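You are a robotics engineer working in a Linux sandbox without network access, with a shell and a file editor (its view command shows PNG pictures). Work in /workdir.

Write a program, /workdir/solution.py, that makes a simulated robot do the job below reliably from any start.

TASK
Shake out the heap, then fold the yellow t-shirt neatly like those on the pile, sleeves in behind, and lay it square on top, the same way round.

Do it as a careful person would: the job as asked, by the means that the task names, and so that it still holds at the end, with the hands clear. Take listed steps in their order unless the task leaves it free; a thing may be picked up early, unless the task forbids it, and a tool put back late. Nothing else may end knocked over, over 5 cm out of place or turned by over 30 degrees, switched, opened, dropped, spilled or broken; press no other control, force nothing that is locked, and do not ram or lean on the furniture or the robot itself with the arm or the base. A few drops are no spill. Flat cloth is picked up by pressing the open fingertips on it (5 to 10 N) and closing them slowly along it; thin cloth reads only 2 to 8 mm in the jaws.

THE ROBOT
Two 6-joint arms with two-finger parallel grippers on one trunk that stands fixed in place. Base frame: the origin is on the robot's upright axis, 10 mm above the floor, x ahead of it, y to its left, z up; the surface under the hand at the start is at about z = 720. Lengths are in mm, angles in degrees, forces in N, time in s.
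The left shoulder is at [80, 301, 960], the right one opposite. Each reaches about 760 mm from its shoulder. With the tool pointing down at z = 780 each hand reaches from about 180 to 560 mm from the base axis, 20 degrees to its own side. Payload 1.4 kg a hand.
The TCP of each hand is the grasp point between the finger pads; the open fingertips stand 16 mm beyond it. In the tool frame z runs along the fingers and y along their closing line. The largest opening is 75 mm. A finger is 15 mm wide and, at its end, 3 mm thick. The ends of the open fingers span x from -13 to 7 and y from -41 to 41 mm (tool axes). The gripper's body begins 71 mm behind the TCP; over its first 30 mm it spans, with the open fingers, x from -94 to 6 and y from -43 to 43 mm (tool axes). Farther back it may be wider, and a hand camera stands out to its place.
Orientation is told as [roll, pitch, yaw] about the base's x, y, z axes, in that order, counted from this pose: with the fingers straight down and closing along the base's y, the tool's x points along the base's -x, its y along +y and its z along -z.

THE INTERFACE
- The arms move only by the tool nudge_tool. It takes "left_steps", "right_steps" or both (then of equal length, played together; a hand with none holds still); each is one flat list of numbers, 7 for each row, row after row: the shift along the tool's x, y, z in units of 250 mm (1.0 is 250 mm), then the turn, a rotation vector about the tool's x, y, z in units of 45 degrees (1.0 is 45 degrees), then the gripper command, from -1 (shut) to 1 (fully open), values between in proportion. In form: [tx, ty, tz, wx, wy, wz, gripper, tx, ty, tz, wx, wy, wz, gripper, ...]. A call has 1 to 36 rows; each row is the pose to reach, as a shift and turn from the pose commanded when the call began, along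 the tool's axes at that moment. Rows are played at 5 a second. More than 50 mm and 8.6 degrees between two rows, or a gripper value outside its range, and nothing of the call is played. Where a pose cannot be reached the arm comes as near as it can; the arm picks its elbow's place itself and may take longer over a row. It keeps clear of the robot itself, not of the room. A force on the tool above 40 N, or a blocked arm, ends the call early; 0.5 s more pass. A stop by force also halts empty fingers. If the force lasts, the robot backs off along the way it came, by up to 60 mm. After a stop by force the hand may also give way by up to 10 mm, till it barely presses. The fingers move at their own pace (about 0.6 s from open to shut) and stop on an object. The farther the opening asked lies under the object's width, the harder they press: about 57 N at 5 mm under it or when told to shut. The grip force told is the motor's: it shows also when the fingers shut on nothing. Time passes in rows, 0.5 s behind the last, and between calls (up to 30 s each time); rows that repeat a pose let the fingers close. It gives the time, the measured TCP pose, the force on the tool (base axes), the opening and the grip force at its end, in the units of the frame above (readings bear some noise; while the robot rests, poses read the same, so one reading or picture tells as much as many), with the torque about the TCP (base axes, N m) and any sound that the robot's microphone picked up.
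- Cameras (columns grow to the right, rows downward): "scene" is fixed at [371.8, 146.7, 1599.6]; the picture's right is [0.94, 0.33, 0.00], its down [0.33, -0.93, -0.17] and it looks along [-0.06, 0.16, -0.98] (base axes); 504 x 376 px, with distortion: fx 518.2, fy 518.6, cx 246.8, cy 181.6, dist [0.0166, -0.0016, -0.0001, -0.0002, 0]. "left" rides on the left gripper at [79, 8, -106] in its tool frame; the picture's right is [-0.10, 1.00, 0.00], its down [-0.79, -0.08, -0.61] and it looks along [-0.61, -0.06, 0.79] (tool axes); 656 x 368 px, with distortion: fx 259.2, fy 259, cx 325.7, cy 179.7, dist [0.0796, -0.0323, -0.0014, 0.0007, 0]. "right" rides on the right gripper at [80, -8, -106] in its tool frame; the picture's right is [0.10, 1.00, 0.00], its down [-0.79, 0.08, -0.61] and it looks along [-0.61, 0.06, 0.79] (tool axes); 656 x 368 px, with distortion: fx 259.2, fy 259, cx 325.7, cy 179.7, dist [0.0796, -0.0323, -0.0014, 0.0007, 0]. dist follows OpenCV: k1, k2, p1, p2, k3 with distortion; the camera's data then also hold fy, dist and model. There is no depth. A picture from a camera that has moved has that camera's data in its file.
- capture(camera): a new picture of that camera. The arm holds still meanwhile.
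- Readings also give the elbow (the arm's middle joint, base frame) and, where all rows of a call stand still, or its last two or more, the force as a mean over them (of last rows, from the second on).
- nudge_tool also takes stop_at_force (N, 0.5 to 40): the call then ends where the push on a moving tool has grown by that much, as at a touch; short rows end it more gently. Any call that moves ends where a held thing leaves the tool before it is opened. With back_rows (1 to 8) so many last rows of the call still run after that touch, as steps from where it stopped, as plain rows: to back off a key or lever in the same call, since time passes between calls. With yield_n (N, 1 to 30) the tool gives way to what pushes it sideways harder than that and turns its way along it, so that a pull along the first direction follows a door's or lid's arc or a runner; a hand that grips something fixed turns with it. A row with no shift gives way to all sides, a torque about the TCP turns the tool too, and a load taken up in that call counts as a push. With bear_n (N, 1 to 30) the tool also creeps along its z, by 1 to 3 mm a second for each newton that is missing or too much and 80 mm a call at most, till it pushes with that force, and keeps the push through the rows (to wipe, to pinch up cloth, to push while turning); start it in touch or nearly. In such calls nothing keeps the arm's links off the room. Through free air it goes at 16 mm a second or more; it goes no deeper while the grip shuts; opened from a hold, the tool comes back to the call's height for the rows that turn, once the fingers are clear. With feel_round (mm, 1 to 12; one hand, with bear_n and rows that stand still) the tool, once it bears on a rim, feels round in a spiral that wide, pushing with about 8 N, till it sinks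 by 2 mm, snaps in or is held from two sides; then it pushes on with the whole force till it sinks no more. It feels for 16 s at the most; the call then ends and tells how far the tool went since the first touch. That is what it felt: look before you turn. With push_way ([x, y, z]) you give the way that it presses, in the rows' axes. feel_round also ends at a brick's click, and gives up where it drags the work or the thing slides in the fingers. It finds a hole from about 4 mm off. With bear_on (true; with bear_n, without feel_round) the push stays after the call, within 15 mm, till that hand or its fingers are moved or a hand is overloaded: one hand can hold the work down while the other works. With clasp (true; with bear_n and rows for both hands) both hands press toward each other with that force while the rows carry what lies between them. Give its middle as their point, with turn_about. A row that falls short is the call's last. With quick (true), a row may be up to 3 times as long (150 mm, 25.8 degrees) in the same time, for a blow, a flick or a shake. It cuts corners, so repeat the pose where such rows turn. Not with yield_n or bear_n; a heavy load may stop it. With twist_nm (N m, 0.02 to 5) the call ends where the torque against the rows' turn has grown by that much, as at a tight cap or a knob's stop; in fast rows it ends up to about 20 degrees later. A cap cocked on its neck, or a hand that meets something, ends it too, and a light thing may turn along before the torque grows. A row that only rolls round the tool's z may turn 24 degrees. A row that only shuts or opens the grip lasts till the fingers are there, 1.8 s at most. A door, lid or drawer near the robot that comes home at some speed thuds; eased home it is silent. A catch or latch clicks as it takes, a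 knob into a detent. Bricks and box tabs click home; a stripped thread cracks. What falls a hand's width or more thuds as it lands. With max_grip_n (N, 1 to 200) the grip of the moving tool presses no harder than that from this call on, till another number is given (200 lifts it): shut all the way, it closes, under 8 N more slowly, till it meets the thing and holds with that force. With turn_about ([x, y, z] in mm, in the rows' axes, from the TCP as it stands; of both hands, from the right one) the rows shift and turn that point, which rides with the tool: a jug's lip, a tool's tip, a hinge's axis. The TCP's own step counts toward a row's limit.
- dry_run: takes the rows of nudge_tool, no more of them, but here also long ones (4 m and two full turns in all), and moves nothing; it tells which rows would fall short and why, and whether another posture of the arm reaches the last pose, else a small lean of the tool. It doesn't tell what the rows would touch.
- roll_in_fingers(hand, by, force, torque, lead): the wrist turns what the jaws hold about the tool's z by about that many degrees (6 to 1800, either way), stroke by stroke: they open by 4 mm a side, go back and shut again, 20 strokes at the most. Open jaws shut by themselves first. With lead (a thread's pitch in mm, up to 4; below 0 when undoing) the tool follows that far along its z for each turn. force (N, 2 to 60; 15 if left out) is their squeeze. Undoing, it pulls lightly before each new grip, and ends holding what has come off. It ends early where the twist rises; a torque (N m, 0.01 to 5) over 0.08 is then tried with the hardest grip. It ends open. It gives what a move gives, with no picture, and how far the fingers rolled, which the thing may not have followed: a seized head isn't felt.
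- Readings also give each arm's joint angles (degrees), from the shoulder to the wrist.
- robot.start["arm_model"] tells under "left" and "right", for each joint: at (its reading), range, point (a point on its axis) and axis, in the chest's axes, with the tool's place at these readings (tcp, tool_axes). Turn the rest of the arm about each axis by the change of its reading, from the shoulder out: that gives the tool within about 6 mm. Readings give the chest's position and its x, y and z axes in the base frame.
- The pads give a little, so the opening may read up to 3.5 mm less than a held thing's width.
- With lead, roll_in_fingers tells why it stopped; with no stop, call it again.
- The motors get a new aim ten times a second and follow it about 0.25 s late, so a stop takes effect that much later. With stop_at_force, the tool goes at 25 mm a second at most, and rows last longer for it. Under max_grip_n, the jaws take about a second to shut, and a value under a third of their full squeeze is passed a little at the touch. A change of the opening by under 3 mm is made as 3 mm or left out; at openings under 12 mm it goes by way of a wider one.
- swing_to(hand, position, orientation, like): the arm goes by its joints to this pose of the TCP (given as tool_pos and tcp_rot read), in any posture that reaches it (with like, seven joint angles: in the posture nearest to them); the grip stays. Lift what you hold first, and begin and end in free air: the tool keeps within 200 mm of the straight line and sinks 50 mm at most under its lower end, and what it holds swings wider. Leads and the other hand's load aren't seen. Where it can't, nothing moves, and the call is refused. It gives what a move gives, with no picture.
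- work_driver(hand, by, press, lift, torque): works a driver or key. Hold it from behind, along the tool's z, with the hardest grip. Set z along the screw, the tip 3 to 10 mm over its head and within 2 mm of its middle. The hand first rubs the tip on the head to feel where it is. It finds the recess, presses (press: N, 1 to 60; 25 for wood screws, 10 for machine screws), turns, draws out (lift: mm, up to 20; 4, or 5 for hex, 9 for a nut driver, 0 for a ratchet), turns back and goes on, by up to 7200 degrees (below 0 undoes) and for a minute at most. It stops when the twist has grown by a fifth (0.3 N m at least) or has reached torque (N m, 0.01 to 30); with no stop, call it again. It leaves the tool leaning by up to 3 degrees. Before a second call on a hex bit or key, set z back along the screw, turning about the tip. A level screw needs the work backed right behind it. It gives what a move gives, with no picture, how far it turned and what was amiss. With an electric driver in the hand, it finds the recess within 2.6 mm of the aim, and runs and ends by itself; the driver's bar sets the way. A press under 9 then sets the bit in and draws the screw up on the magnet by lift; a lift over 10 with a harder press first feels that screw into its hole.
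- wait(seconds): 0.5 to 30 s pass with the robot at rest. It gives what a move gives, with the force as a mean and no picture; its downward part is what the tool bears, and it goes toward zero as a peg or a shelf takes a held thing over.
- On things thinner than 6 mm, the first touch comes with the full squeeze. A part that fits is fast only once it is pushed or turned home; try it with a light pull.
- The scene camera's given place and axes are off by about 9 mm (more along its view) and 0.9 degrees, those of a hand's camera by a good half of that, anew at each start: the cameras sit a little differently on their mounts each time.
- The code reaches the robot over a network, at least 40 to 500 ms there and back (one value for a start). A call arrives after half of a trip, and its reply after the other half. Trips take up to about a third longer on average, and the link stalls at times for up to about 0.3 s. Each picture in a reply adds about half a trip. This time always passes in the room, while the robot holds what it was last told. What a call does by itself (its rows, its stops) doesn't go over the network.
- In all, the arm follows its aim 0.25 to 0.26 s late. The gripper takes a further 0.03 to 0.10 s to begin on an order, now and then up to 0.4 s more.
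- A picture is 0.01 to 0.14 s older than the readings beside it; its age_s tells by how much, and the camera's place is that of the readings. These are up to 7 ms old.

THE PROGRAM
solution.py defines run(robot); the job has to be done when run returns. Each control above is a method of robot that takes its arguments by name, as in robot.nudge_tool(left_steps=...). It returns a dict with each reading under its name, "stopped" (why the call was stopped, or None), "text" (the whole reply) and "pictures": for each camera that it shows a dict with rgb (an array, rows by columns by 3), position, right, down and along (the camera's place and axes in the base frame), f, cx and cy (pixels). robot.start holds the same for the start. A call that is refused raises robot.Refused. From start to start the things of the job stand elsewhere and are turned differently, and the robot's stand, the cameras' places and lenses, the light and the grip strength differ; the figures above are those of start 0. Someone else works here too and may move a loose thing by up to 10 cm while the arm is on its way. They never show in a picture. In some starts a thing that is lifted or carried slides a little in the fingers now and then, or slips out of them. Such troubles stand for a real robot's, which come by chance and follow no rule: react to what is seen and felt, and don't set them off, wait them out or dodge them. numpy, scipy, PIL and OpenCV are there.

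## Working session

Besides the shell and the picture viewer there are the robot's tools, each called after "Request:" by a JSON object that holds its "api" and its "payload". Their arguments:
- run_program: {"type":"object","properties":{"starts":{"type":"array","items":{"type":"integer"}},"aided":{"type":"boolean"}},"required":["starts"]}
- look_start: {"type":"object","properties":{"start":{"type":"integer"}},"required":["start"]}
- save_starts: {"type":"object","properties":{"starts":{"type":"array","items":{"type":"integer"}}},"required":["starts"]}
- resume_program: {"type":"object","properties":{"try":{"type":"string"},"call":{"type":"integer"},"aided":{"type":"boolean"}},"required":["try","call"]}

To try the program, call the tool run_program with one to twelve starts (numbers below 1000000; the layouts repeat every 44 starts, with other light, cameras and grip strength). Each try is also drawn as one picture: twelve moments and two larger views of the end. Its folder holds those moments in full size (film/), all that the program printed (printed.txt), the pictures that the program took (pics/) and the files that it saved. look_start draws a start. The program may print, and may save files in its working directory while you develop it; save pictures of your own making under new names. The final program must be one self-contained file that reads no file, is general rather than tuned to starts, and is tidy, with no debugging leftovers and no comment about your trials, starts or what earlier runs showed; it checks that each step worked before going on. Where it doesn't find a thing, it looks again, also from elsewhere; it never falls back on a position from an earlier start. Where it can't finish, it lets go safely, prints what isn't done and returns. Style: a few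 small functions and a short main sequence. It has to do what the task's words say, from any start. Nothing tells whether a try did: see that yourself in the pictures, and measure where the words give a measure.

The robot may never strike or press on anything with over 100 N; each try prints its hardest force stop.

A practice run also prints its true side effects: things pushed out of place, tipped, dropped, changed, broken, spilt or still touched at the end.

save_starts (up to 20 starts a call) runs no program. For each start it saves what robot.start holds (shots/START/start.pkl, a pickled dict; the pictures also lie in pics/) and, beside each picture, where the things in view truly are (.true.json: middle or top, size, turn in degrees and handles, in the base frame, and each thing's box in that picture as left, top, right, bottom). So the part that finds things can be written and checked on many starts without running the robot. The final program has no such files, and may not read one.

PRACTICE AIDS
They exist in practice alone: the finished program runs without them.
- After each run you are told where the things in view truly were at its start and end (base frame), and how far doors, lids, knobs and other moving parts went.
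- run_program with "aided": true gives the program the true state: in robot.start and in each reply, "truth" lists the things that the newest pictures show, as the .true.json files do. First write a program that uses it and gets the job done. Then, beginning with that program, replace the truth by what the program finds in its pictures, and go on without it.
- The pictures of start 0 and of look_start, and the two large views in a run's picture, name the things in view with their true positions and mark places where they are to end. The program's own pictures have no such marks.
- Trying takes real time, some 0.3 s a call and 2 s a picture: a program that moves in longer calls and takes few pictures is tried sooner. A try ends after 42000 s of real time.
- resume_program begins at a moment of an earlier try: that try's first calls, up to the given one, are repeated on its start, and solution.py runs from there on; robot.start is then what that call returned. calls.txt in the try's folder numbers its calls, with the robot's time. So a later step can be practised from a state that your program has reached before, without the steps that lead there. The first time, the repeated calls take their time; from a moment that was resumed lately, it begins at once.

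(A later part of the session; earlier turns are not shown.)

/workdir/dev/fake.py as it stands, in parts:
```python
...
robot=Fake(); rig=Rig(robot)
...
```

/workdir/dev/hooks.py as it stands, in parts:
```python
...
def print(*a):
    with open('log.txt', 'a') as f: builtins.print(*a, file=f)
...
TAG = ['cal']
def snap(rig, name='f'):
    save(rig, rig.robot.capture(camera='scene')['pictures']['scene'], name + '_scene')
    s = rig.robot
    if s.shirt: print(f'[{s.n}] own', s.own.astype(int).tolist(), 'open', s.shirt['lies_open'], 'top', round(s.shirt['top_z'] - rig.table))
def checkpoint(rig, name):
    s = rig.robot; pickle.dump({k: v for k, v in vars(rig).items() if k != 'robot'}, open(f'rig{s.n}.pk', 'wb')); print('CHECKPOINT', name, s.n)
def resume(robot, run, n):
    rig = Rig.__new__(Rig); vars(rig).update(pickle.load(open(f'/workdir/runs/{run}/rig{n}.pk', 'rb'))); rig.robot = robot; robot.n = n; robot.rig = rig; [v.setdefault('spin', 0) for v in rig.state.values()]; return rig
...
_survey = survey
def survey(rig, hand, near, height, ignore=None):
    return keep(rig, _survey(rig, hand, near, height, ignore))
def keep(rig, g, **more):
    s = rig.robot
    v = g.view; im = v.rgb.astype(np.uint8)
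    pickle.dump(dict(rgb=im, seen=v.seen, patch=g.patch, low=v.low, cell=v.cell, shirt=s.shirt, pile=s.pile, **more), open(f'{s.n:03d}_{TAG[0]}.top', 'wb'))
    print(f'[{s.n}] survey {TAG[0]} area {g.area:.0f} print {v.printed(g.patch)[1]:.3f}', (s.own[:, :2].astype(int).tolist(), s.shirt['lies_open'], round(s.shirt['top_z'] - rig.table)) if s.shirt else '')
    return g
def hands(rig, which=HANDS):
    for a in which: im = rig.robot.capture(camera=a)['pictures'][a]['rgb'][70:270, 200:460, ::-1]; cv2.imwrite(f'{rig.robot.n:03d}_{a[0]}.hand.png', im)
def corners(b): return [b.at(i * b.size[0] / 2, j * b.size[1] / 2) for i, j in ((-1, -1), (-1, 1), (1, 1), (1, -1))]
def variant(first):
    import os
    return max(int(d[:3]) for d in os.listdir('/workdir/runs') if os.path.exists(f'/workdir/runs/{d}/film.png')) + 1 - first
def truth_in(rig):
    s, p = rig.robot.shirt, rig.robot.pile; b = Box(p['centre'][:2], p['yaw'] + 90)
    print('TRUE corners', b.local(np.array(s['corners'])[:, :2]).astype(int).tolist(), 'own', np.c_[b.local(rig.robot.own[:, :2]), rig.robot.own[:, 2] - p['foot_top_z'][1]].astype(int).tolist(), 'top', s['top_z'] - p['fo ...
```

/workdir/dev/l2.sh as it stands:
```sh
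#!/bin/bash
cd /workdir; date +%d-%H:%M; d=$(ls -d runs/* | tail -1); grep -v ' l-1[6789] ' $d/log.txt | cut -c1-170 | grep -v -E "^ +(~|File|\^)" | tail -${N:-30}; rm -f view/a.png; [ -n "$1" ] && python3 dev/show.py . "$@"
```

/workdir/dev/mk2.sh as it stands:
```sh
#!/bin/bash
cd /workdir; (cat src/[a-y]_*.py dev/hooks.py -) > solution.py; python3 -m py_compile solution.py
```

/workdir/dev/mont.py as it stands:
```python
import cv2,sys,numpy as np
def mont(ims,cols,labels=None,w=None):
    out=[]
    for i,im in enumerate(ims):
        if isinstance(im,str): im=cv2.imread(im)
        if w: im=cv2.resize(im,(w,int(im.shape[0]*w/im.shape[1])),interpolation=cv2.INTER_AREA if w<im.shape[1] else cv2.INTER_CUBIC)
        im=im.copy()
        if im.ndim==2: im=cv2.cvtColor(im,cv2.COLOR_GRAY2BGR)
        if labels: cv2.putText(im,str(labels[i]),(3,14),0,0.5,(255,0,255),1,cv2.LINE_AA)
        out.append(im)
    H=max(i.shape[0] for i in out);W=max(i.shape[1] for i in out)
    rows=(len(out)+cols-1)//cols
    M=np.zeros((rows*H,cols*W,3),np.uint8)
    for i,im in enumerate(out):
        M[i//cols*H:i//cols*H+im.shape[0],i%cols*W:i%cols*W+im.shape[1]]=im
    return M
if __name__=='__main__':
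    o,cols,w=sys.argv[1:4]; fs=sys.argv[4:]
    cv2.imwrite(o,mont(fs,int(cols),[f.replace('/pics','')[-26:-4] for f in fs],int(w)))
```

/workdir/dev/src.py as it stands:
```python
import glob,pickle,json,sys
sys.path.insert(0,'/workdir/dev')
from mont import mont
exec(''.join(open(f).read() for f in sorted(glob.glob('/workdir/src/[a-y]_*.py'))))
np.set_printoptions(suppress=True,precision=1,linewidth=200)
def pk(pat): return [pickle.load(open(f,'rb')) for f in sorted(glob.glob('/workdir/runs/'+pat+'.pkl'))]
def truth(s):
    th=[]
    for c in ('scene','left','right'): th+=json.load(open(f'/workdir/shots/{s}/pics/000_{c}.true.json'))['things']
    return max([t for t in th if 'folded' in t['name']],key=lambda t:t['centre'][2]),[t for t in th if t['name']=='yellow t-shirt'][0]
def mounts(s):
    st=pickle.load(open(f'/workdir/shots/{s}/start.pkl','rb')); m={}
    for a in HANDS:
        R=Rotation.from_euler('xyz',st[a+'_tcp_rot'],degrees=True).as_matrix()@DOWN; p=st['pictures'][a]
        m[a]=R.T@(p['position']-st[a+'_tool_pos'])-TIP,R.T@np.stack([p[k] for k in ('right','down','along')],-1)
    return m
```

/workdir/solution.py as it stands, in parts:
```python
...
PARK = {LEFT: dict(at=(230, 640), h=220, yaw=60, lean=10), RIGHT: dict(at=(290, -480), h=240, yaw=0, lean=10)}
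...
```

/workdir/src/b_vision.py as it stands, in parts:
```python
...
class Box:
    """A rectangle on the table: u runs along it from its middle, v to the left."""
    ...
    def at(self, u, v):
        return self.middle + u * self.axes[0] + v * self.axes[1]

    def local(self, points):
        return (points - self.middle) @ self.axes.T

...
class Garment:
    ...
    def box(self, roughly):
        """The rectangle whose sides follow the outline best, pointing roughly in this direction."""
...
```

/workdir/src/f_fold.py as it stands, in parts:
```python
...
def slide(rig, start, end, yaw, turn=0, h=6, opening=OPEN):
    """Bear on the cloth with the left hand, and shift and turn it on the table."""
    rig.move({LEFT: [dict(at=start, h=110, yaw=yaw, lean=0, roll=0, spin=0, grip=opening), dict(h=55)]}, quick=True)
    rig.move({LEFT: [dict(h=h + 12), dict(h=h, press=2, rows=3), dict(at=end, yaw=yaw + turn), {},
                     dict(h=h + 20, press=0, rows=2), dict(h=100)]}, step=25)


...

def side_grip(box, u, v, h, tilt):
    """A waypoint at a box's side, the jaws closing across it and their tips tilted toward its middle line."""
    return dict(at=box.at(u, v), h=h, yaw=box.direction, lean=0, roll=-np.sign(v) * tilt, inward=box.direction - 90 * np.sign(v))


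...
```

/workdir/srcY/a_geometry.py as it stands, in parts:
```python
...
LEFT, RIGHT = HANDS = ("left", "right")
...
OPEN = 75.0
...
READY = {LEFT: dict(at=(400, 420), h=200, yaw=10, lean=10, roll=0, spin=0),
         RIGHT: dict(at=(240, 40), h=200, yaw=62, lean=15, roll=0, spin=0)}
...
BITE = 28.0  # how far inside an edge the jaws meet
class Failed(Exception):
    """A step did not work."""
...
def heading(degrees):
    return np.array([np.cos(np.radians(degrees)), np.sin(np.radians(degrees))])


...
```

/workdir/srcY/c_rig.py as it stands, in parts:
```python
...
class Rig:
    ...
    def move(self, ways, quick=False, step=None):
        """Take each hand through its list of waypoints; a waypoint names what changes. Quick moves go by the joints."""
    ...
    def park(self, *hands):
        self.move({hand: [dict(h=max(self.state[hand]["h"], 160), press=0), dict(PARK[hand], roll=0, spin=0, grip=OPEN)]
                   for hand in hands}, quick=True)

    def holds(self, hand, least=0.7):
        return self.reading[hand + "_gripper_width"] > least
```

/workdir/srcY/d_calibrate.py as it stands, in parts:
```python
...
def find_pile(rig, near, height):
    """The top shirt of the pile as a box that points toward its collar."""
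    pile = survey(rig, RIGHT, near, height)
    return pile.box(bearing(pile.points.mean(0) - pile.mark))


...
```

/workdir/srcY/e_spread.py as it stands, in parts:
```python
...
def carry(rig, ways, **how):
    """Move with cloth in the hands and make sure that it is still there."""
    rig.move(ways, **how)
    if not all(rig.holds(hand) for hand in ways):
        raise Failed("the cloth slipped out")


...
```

View /workdir/view/a.png

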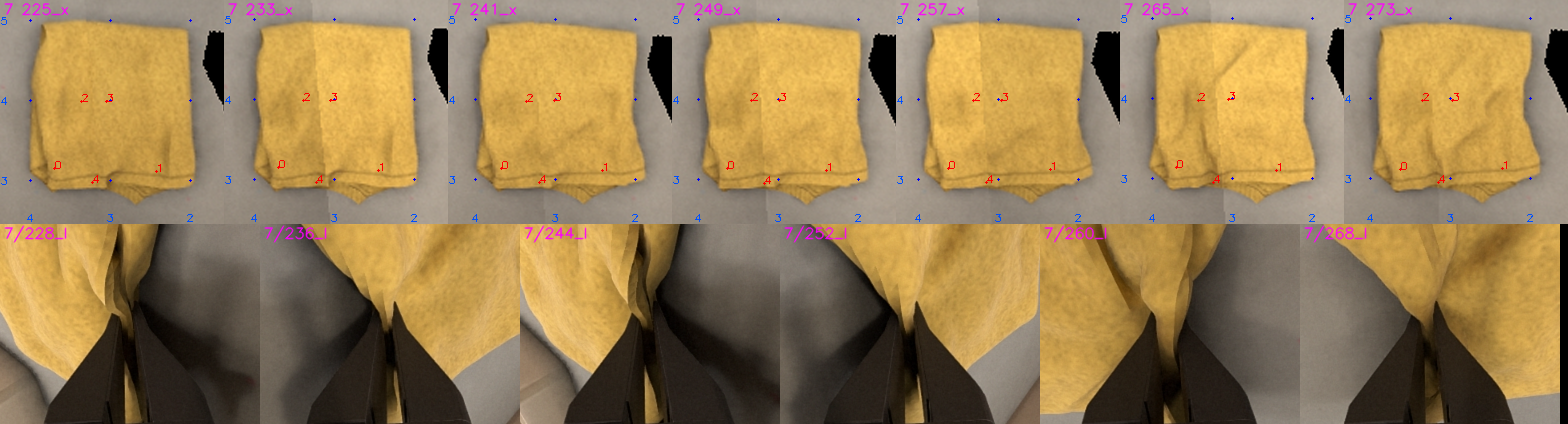

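```bash
cd /workdir; python3 - <<'E'
s=open('src/f_fold.py').read()
s=s[:s.index('def side_grip')]+'''def at_side(box, u, v, h, tilt, **more):
    """A waypoint at a box's side, the jaws closing across it and their tips tilted toward its middle line."""
    return dict(at=box.at(u, v), h=h, yaw=box.direction, lean=0, roll=-np.sign(v) * tilt, **more)


def side_edges(garment, box, u):
    along, across = box.local(garment.points).T
    return {LEFT: across[abs(along - u) < 8].max(), RIGHT: across[abs(along - u) < 8].min()}


def scoop(rig, box, u, edges, least):
    """Take side edges through all their layers: one finger pins the cloth while the other slides under it."""
    def stance(edge, grip, **more):
        tilt = np.degrees(np.arcsin(16 / max(grip, 22.6)))
        return at_side(box, u, edge - np.sign(edge) * (bite - grip / 2 * heading(tilt)[0]), tilt=tilt, grip=grip, **more)

    for bite, opening in ((BITE, 60), (BITE + 8, 68), (BITE + 16, OPEN)):
        if bite == BITE:
            rig.move({hand: [READY[hand], stance(edge, opening, h=130), dict(h=55)] for hand, edge in edges.items()}, quick=True)
        rig.move({hand: [stance(edge, opening, h=35, rows=3), dict(h=12), dict(h=1, rows=2), dict(press=4, rows=3),
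                         *[stance(edge, grip, h=1, rows=2) for grip in (45, 30, 20, 12, 0, 0)], dict(h=12, press=0)]
                  for hand, edge in edges.items()})
        edges = {hand: edge for hand, edge in edges.items() if not rig.holds(hand, least)}
        if not edges:
            return
    raise Failed("not all layers were caught")


def turn_over(rig, shirt, packet, hold=0, roll=60):
    """Turn the packet face up like a page, over its left edge."""
    left, right = side_edges(shirt, packet, hold).values()
    scoop(rig, packet, hold, {LEFT: right}, 5.5)
    page = left - right - 40
    carry(rig, {LEFT: [dict(at=packet.at(hold, left - v * page), h=h * page, roll=r) for v, h, r in (
        (0.95, 0.5, 40), (0.7, 0.85, 30), (0.4, 1, 20), (0.1, 1, 5), (-0.25, 0.9, -roll / 3), (-0.65, 0.55, -roll * 0.8), (-0.88, 0.22, -roll), (-0.95, 0.1, -roll))]}, step=22)
    snap(rig); hands(rig, [LEFT])  # DEV
    rig.move({LEFT: [dict(at=packet.at(hold, left + 0.95 * page + out), h=h, grip=45, rows=4) for out, h in ((3, 4), (50, 14), (60, 100))]})


def lay_on_pile(rig, shirt, packet, pile, top, hold=0, tilt=45, slack=12):
    """Lift the packet by the middle of both sides and set it on the pile."""
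    edges = side_edges(shirt, packet, hold)

    def way(box, points, **more):
        return {hand: [at_side(box, hold, edge + np.sign(edge) * (out - BITE), h, tilt, **more) for out, h in points]
                for hand, edge in edges.items()}

    scoop(rig, packet, hold, edges, 5.5)
    carry(rig, way(packet, [(-slack / 2, 50), (-slack, top + 95)]), step=18)
    snap(rig); print(rig.robot.shirt['corners'])  # DEV
    carry(rig, way(pile, [(-slack, top + 95)]), step=22)
    hands(rig); truth_in(rig)  # DEV
    carry(rig, way(pile, [(0, top + 30), (0, top + 10)]), step=15)
    hands(rig); truth_in(rig)  # DEV
    rig.move(way(pile, [(3, top + 2), (45, top + 12), (55, top + 90)], grip=45, rows=4))
'''
open('src/f_fold.py','w').write(s)
E
dev/mk2.sh <<'E'
def main(robot):
    rig=resume(robot,'055_start7',221); TAG[0]='w'; top = 40
    pile = find_pile(rig, np.array([319., -70]), top - 8); rig.park(RIGHT); rig.pb = (pile.middle, pile.direction, pile.size); rig.ph = top
    shirt = survey(rig, LEFT, np.array([380, 320]), 15, pile); packet = shirt.box(0); TAG[0]='x'
    turn_over(rig, shirt, packet)
    checkpoint(rig, 'flipped')
    shirt = survey(rig, LEFT, packet.at(0, 180), 20, pile); packet = shirt.box(0); print('BOX', packet.middle, packet.direction, packet.size)
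    slide(rig, packet.at(0, -45), np.array([360, 200]), 90)
    shirt = survey(rig, LEFT, np.array([360, 250]), 20, pile); packet = shirt.box(0); print('BOX', packet.middle, packet.direction, packet.size)
    checkpoint(rig, 'slid')
    lay_on_pile(rig, shirt, packet, pile, top)
    rig.park(LEFT); checkpoint(rig, 'laid')
    g = keep(rig, _survey(rig, RIGHT, pile.middle, top + 22), polys=[corners(pile)]); truth_in(rig); rig.park(RIGHT)
E
```

```text
(no output)
```

Request:
{"api": "resume_program", "payload": {"try": "055_start7", "call": 221, "aided": true}}

```text
start 7: the program ran to its end; ended at 377 s after 13 calls; force stops 0; side effects: gift tee is still touched; picture: runs/075_start7/film.png
truly, at the start (base frame, mm): yellow t-shirt middle [401.0, 321.0, 771.0], its own corners (two of the hem, then the upper outer ends) [[406.0, 242.0, 741.0], [397.0, 314.0, 741.0], [499.0, 371.0, 741.0], [324.0, 266.0, 741.0]], the middle of its top edge [423.0, 405.0, 745.0], 20% lying open; folded yellow t-shirt middle [319.0, -70.0, 771.0], turned -103.0 degrees; folded yellow t-shirt middle [329.0, -70.0, 750.0], turned -105.0 degrees
truly, at the end (base frame, mm): yellow t-shirt middle [405.0, 316.0, 753.0], its own corners (two of the hem, then the upper outer ends) [[313.0, 379.0, 746.0], [313.0, 251.0, 751.0], [397.0, 346.0, 760.0], [398.0, 314.0, 750.0]], the middle of its top edge [296.0, 332.0, 742.0], 27% lying open; folded yellow t-shirt middle [329.0, -70.0, 750.0], turned -105.0 degrees; folded yellow t-shirt middle [319.0, -70.0, 771.0], turned -103.0 degrees; laundry basket middle [687.0, -15.0, 782.0], turned -97.0 degrees
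CRASH
```

```bash
cd /workdir && N=36 dev/l2.sh x,h 3 0.72 160 | grep -v " g[47][0-9]\.[0-9] *$"
```

```text
04-09:17
[225] survey w area 37436 print 0.339 ([[315, 371], [311, 243], [399, 337], [399, 305], [298, 323]], 0.29, 44)
[230] survey w area 40872 print 0.000 ([[315, 371], [311, 243], [399, 337], [399, 305], [298, 323]], 0.29, 44)
[231 t=360 w=11] L [391 195  64] l-0 e[ 3 -6  1] g60.0 
[232 t=365 w=73] L [387 231  10] l-0 e[-2  1 -2] g3.2 
[233 t=371 w=149] L [389 237  12] l-0 e[0 0 0] g3.2 
[234 t=377 w=225] L [388 246  10] l-0 e[-1  1 -2] g3.2 
Traceback (most recent call last):
<run_path>.Failed: not all layers were caught
```

View /workdir/view/a.png

```text
The path /workdir/view/a.png does not exist. Please provide a valid path.
```

```bash
cd /workdir && python3 - <<'E'
s=open('src/f_fold.py').read()
a=s.index('def scoop'); b=s.index('def turn_over')
s=s[:a]+'''def scoop(rig, box, u, edges, least, bite=40, drag=20, rise=16, force=4):
    """Take side edges through all their layers: one finger pins the cloth while the other slides under it."""
    def stance(edge, grip, **more):
        tilt = min(45, np.degrees(np.arcsin(rise / max(grip, rise))))
        inside = bite + grip * (drag / OPEN - heading(tilt)[0] / 2)
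        return at_side(box, u, edge - np.sign(edge) * inside, tilt=tilt, grip=grip, **more)

    rig.move({hand: [READY[hand], stance(edge, OPEN, h=130), dict(h=55)] for hand, edge in edges.items()}, quick=True)
    rig.move({hand: [dict(h=35), dict(h=12), dict(h=1, rows=2), dict(press=force, rows=3),
                     *[stance(edge, grip, h=1, rows=2) for grip in (55, 38, 25, 14, 0, 0)], dict(h=12, press=0)]
              for hand, edge in edges.items()})
    if not all(rig.holds(hand, least) for hand in edges):
        raise Failed("not all layers were caught")


'''+s[b:]
s=s.replace("def turn_over(rig, shirt, packet, hold=0, roll=60):","def turn_over(rig, shirt, packet, how, hold=0, roll=60):").replace("{LEFT: right}, 5.5)","{LEFT: right}, 5.5, *how)").replace("page = left - right - 40","page = left - right - 12 - how[0]")
open('src/f_fold.py','w').write(s)
E
dev/mk2.sh <<'E'
def main(robot):
    rig=resume(robot,'055_start7',221); pile=Box((319,-70),-13,(229,189)); TAG[0]='w'
    how = [(45, 0, 16, 4), (36, 26, 16, 4), (45, 15, 12, 6)][variant(76)]; print('variant', how)
    shirt = survey(rig, LEFT, np.array([380, 320]), 15, pile); packet = shirt.box(0); TAG[0]='x'
    turn_over(rig, shirt, packet, how)
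    checkpoint(rig, 'flipped')
    shirt = survey(rig, LEFT, packet.at(0, 180), 20, pile); packet = shirt.box(0); print('BOX', packet.middle, packet.direction, packet.size)
E
```

```text
(no output)
```

Request:
{"api": "resume_program", "payload": {"try": "055_start7", "call": 221}}

```text
start 7: the program ran to its end; ended at 373 s after 14 calls; force stops 0; side effects: none; picture: runs/076_start7/film.png
truly, at the start (base frame, mm): yellow t-shirt middle [401.0, 321.0, 771.0], its own corners (two of the hem, then the upper outer ends) [[406.0, 242.0, 741.0], [397.0, 314.0, 741.0], [499.0, 371.0, 741.0], [324.0, 266.0, 741.0]], the middle of its top edge [423.0, 405.0, 745.0], 20% lying open; folded yellow t-shirt middle [319.0, -70.0, 771.0], turned -103.0 degrees; folded yellow t-shirt middle [329.0, -70.0, 750.0], turned -105.0 degrees
truly, at the end (base frame, mm): yellow t-shirt middle [415.0, 465.0, 761.0], its own corners (two of the hem, then the upper outer ends) [[323.0, 390.0, 765.0], [332.0, 504.0, 755.0], [412.0, 428.0, 762.0], [407.0, 456.0, 765.0]], the middle of its top edge [312.0, 433.0, 764.0], 23% lying open
```

Request:
{"api": "resume_program", "payload": {"try": "055_start7", "call": 221}}

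```text
start 7: the program ran to its end; ended at 373 s after 14 calls; force stops 0; side effects: none; picture: runs/077_start7/film.png
truly, at the start (base frame, mm): yellow t-shirt middle [401.0, 321.0, 771.0], its own corners (two of the hem, then the upper outer ends) [[406.0, 242.0, 741.0], [397.0, 314.0, 741.0], [499.0, 371.0, 741.0], [324.0, 266.0, 741.0]], the middle of its top edge [423.0, 405.0, 745.0], 20% lying open; folded yellow t-shirt middle [319.0, -70.0, 771.0], turned -103.0 degrees; folded yellow t-shirt middle [329.0, -70.0, 750.0], turned -105.0 degrees
truly, at the end (base frame, mm): yellow t-shirt middle [413.0, 474.0, 759.0], its own corners (two of the hem, then the upper outer ends) [[318.0, 388.0, 754.0], [327.0, 528.0, 749.0], [406.0, 448.0, 745.0], [409.0, 435.0, 758.0]], the middle of its top edge [309.0, 440.0, 746.0], 26% lying open
```

Request:
{"api": "resume_program", "payload": {"try": "055_start7", "call": 221}}

```text
start 7: the program ran to its end; ended at 373 s after 14 calls; force stops 0; side effects: none; picture: runs/078_start7/film.png
truly, at the start (base frame, mm): yellow t-shirt middle [401.0, 321.0, 771.0], its own corners (two of the hem, then the upper outer ends) [[406.0, 242.0, 741.0], [397.0, 314.0, 741.0], [499.0, 371.0, 741.0], [324.0, 266.0, 741.0]], the middle of its top edge [423.0, 405.0, 745.0], 20% lying open; folded yellow t-shirt middle [319.0, -70.0, 771.0], turned -103.0 degrees; folded yellow t-shirt middle [329.0, -70.0, 750.0], turned -105.0 degrees
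truly, at the end (base frame, mm): yellow t-shirt middle [413.0, 472.0, 759.0], its own corners (two of the hem, then the upper outer ends) [[316.0, 387.0, 750.0], [323.0, 518.0, 756.0], [405.0, 444.0, 751.0], [411.0, 440.0, 764.0]], the middle of its top edge [313.0, 435.0, 749.0], 26% lying open
```

```bash
cd /workdir; grep -h -E "variant|own|BOX|Error|Failed| g[0-9]\.|CHECK" runs/07[678]*/log.txt | cut -c1-130; python3 dev/show.py 076,077,078 x,h 3 0.8 150
```

```text
variant (45, 0, 16, 4)
[227 t=358 w=65] L [388 246  13] l-1 e[-1  1  1] g7.2 
[228 t=364 w=169] L [398 530  20] l26 e[ 0 -3  3] g6.7 
CHECKPOINT flipped 231
BOX [396.8 474.1] 6.278036178990328 [195.7 171.9]
variant (36, 26, 16, 4)
[227 t=357 w=66] L [388 240  12] l-1 e[-1  4  0] g7.8 
[228 t=364 w=148] L [399 540  21] l31 e[ 1 -1  3] g7.5 
CHECKPOINT flipped 231
BOX [394.8 477.6] 5.788232168197207 [192.7 194.6]
variant (45, 15, 12, 6)
[227 t=358 w=37] L [387 247  12] l-1 e[-2  2 -1] g8.4 
[228 t=364 w=107] L [399 530  20] l26 e[ 1 -2  3] g7.8 
CHECKPOINT flipped 231
BOX [395.8 474.8] 7.694763768284747 [194.5 187.4]
```

View /workdir/view/a.png

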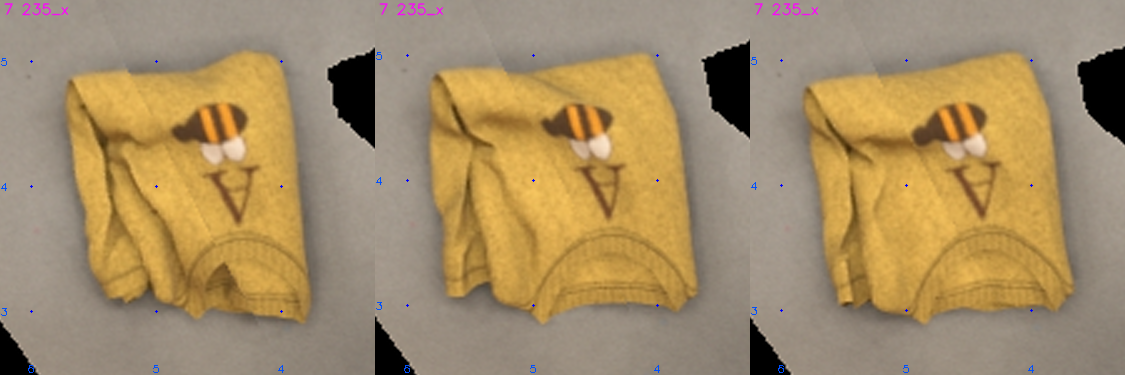

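```bash
cd /workdir; dev/mk2.sh <<'E'
def main(robot):
    rig=resume(robot,'078_start7',231); TAG[0]='w'; top = 40
    rig.park(LEFT)
    pile = find_pile(rig, np.array([319., -70]), top - 8); rig.park(RIGHT); rig.pb = (pile.middle, pile.direction, pile.size); rig.ph = top
    shirt = survey(rig, LEFT, np.array([380, 470]), 20, pile); packet = shirt.box(0); TAG[0]='x'
    slide(rig, packet.at(0, -45), np.array([360, 200]), 90)
    shirt = survey(rig, LEFT, np.array([360, 250]), 20, pile); packet = shirt.box(0); print('BOX', packet.middle, packet.direction, packet.size)
    checkpoint(rig, 'slid')
    lay_on_pile(rig, shirt, packet, pile, top)
    rig.park(LEFT); checkpoint(rig, 'laid')
    g = keep(rig, _survey(rig, RIGHT, pile.middle, top + 22), polys=[corners(pile)]); truth_in(rig); rig.park(RIGHT)
E
python3 dev/fake.py <<'E'
robot.verbose=1; rig.park(*HANDS)
scoop(rig, Box((360,245),3), 0, {LEFT:90,RIGHT:-90}, 1)
E
```

```text
rows 7 gap 193@0 camh 328 camx 999 l [227. 635. 967.] lean -0..10 r [ 284. -480.  987.] lean -0..10
rows 10 gap 84@8 camh 168 camx 252 l [353. 315. 809.] lean -0..10 r [358. 175. 809.] lean 10..17
rows 20 gap 86@0 camh 73 camx 264 l [354. 306. 753.] lean -1..-0 r [360. 184. 753.] lean -2..9
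```

Request:
{"api": "resume_program", "payload": {"try": "078_start7", "call": 231, "aided": true}}

```text
start 7: the program ran to its end; ended at 368 s after 0 calls; force stops 0; side effects: none; picture: runs/079_start7/film.png
truly, at the start (base frame, mm): yellow t-shirt middle [401.0, 321.0, 771.0], its own corners (two of the hem, then the upper outer ends) [[406.0, 242.0, 741.0], [397.0, 314.0, 741.0], [499.0, 371.0, 741.0], [324.0, 266.0, 741.0]], the middle of its top edge [423.0, 405.0, 745.0], 20% lying open; folded yellow t-shirt middle [319.0, -70.0, 771.0], turned -103.0 degrees; folded yellow t-shirt middle [329.0, -70.0, 750.0], turned -105.0 degrees
truly, at the end (base frame, mm): yellow t-shirt middle [413.0, 472.0, 759.0], its own corners (two of the hem, then the upper outer ends) [[316.0, 387.0, 750.0], [323.0, 518.0, 756.0], [405.0, 444.0, 751.0], [411.0, 440.0, 764.0]], the middle of its top edge [313.0, 435.0, 749.0], 26% lying open
CRASH
```

```bash
cd /workdir && N=36 dev/l2.sh x,h 3 0.6 160 | grep -v " g[47][0-9]\.[0-9] *$"
```

```text
04-09:31
Traceback (most recent call last):
<run_path>.Failed: [400. 593.] is out of the left hand's reach
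```

View /workdir/view/a.png

```text
The path /workdir/view/a.png does not exist. Please provide a valid path.
```

```bash
cd /workdir && sed -i 's/\[dict(h=max(self.state\[hand\]\["h"\], 160), press=0), dict(PARK\[hand\], roll=0, spin=0, grip=OPEN)\]/[dict(h=max(self.state[hand]["h"], 160), press=0, roll=0), dict(PARK[hand], spin=0, grip=OPEN)]/' src/c_rig.py solution.py; grep -c "press=0, roll=0), dict(PARK" solution.py
```

```text
1
```

Request:
{"api": "resume_program", "payload": {"try": "078_start7", "call": 231, "aided": true}}

```text
start 7: the program ran to its end; ended at 429 s after 33 calls; force stops 0; side effects: none; picture: runs/080_start7/film.png
truly, at the start (base frame, mm): yellow t-shirt middle [401.0, 321.0, 771.0], its own corners (two of the hem, then the upper outer ends) [[406.0, 242.0, 741.0], [397.0, 314.0, 741.0], [499.0, 371.0, 741.0], [324.0, 266.0, 741.0]], the middle of its top edge [423.0, 405.0, 745.0], 20% lying open; folded yellow t-shirt middle [319.0, -70.0, 771.0], turned -103.0 degrees; folded yellow t-shirt middle [329.0, -70.0, 750.0], turned -105.0 degrees
truly, at the end (base frame, mm): yellow t-shirt middle [321.0, -79.0, 796.0], its own corners (two of the hem, then the upper outer ends) [[204.0, -141.0, 776.0], [264.0, 34.0, 793.0], [305.0, -102.0, 786.0], [310.0, -104.0, 799.0]], the middle of its top edge [208.0, -101.0, 789.0], 29% lying open
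```

```bash
cd /workdir && N=36 dev/l2.sh x,h 3 0.6 160 | grep -v " g[47][0-9]\.[0-9] *$"
```

```text
04-09:37
[236] survey w area 37544 print 0.341 ([[316, 387], [323, 518], [405, 444], [411, 440], [313, 435]], 0.26, 63)
[241] survey w area 36560 print 0.285 ([[316, 387], [323, 518], [405, 444], [411, 440], [313, 435]], 0.26, 63)
[247] survey x area 41128 print 0.296 ([[283, 166], [294, 337], [374, 225], [379, 218], [280, 213]], 0.29, 58)
BOX [364.5 251.7] 2.266463152162497 [196.5 210.4]
CHECKPOINT slid 247
[249 t=403 w=128] L [360 319  13] l-1 e[-2 -1  1] g7.0 R [364 188   9] l-1 e[-3  2 -3] g8.4 
[250 t=406 w=159] L [363 322 132] l-0 e[ 1  1 -3] g7.0 R [366 185 129] l-1 e[-1  0 -6] g8.4 
[251] own [[291, 153, 851], [314, 334, 847], [376, 220, 830], [381, 222, 845], [287, 194, 844]] open 0.24 top 163
[[289.0, 145.0, 857.0], [461.0, 166.0, 833.0], [460.0, 331.0, 888.0], [316.0, 365.0, 855.0]]
[252 t=411 w=209] L [318  -1 136] l-1 e[0 3 1] g6.7 R [ 288 -135  132] l0 e[ 1 -1 -3] g8.4 
TRUE corners [[-96, -103], [73, -89], [87, 70], [-58, 117]] own [[-93, -95, 74], [-61, 86, 67], [-7, -31, 56], [-1, -29, 72], [-97, -54, 68]] top 122.0 0.24
[255 t=414 w=236] L [323   8  54] l0 e[2 0 4] g7.0 R [ 286 -144   51] l-7 e[1 2 0] g8.4 
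TRUE corners [[-95, -107], [85, -91], [79, 87], [-66, 122]] own [[-94, -95, 3], [-72, 87, 16], [-6, -34, 5], [0, -36, 17], [-99, -55, 11]] top 60.0 0.27
CHECKPOINT laid 259
[263] survey x area 41432 print 0.285 ([[204, -141], [264, 34], [305, -102], [310, -104], [208, -101]], 0.29, 97)
TRUE corners [[-100, -104], [84, -91], [83, 91], [-73, 122]] own [[-96, -95, -5], [-76, 88, 12], [-6, -34, 5], [-1, -35, 18], [-101, -55, 8]] top 54.0 0.29
```

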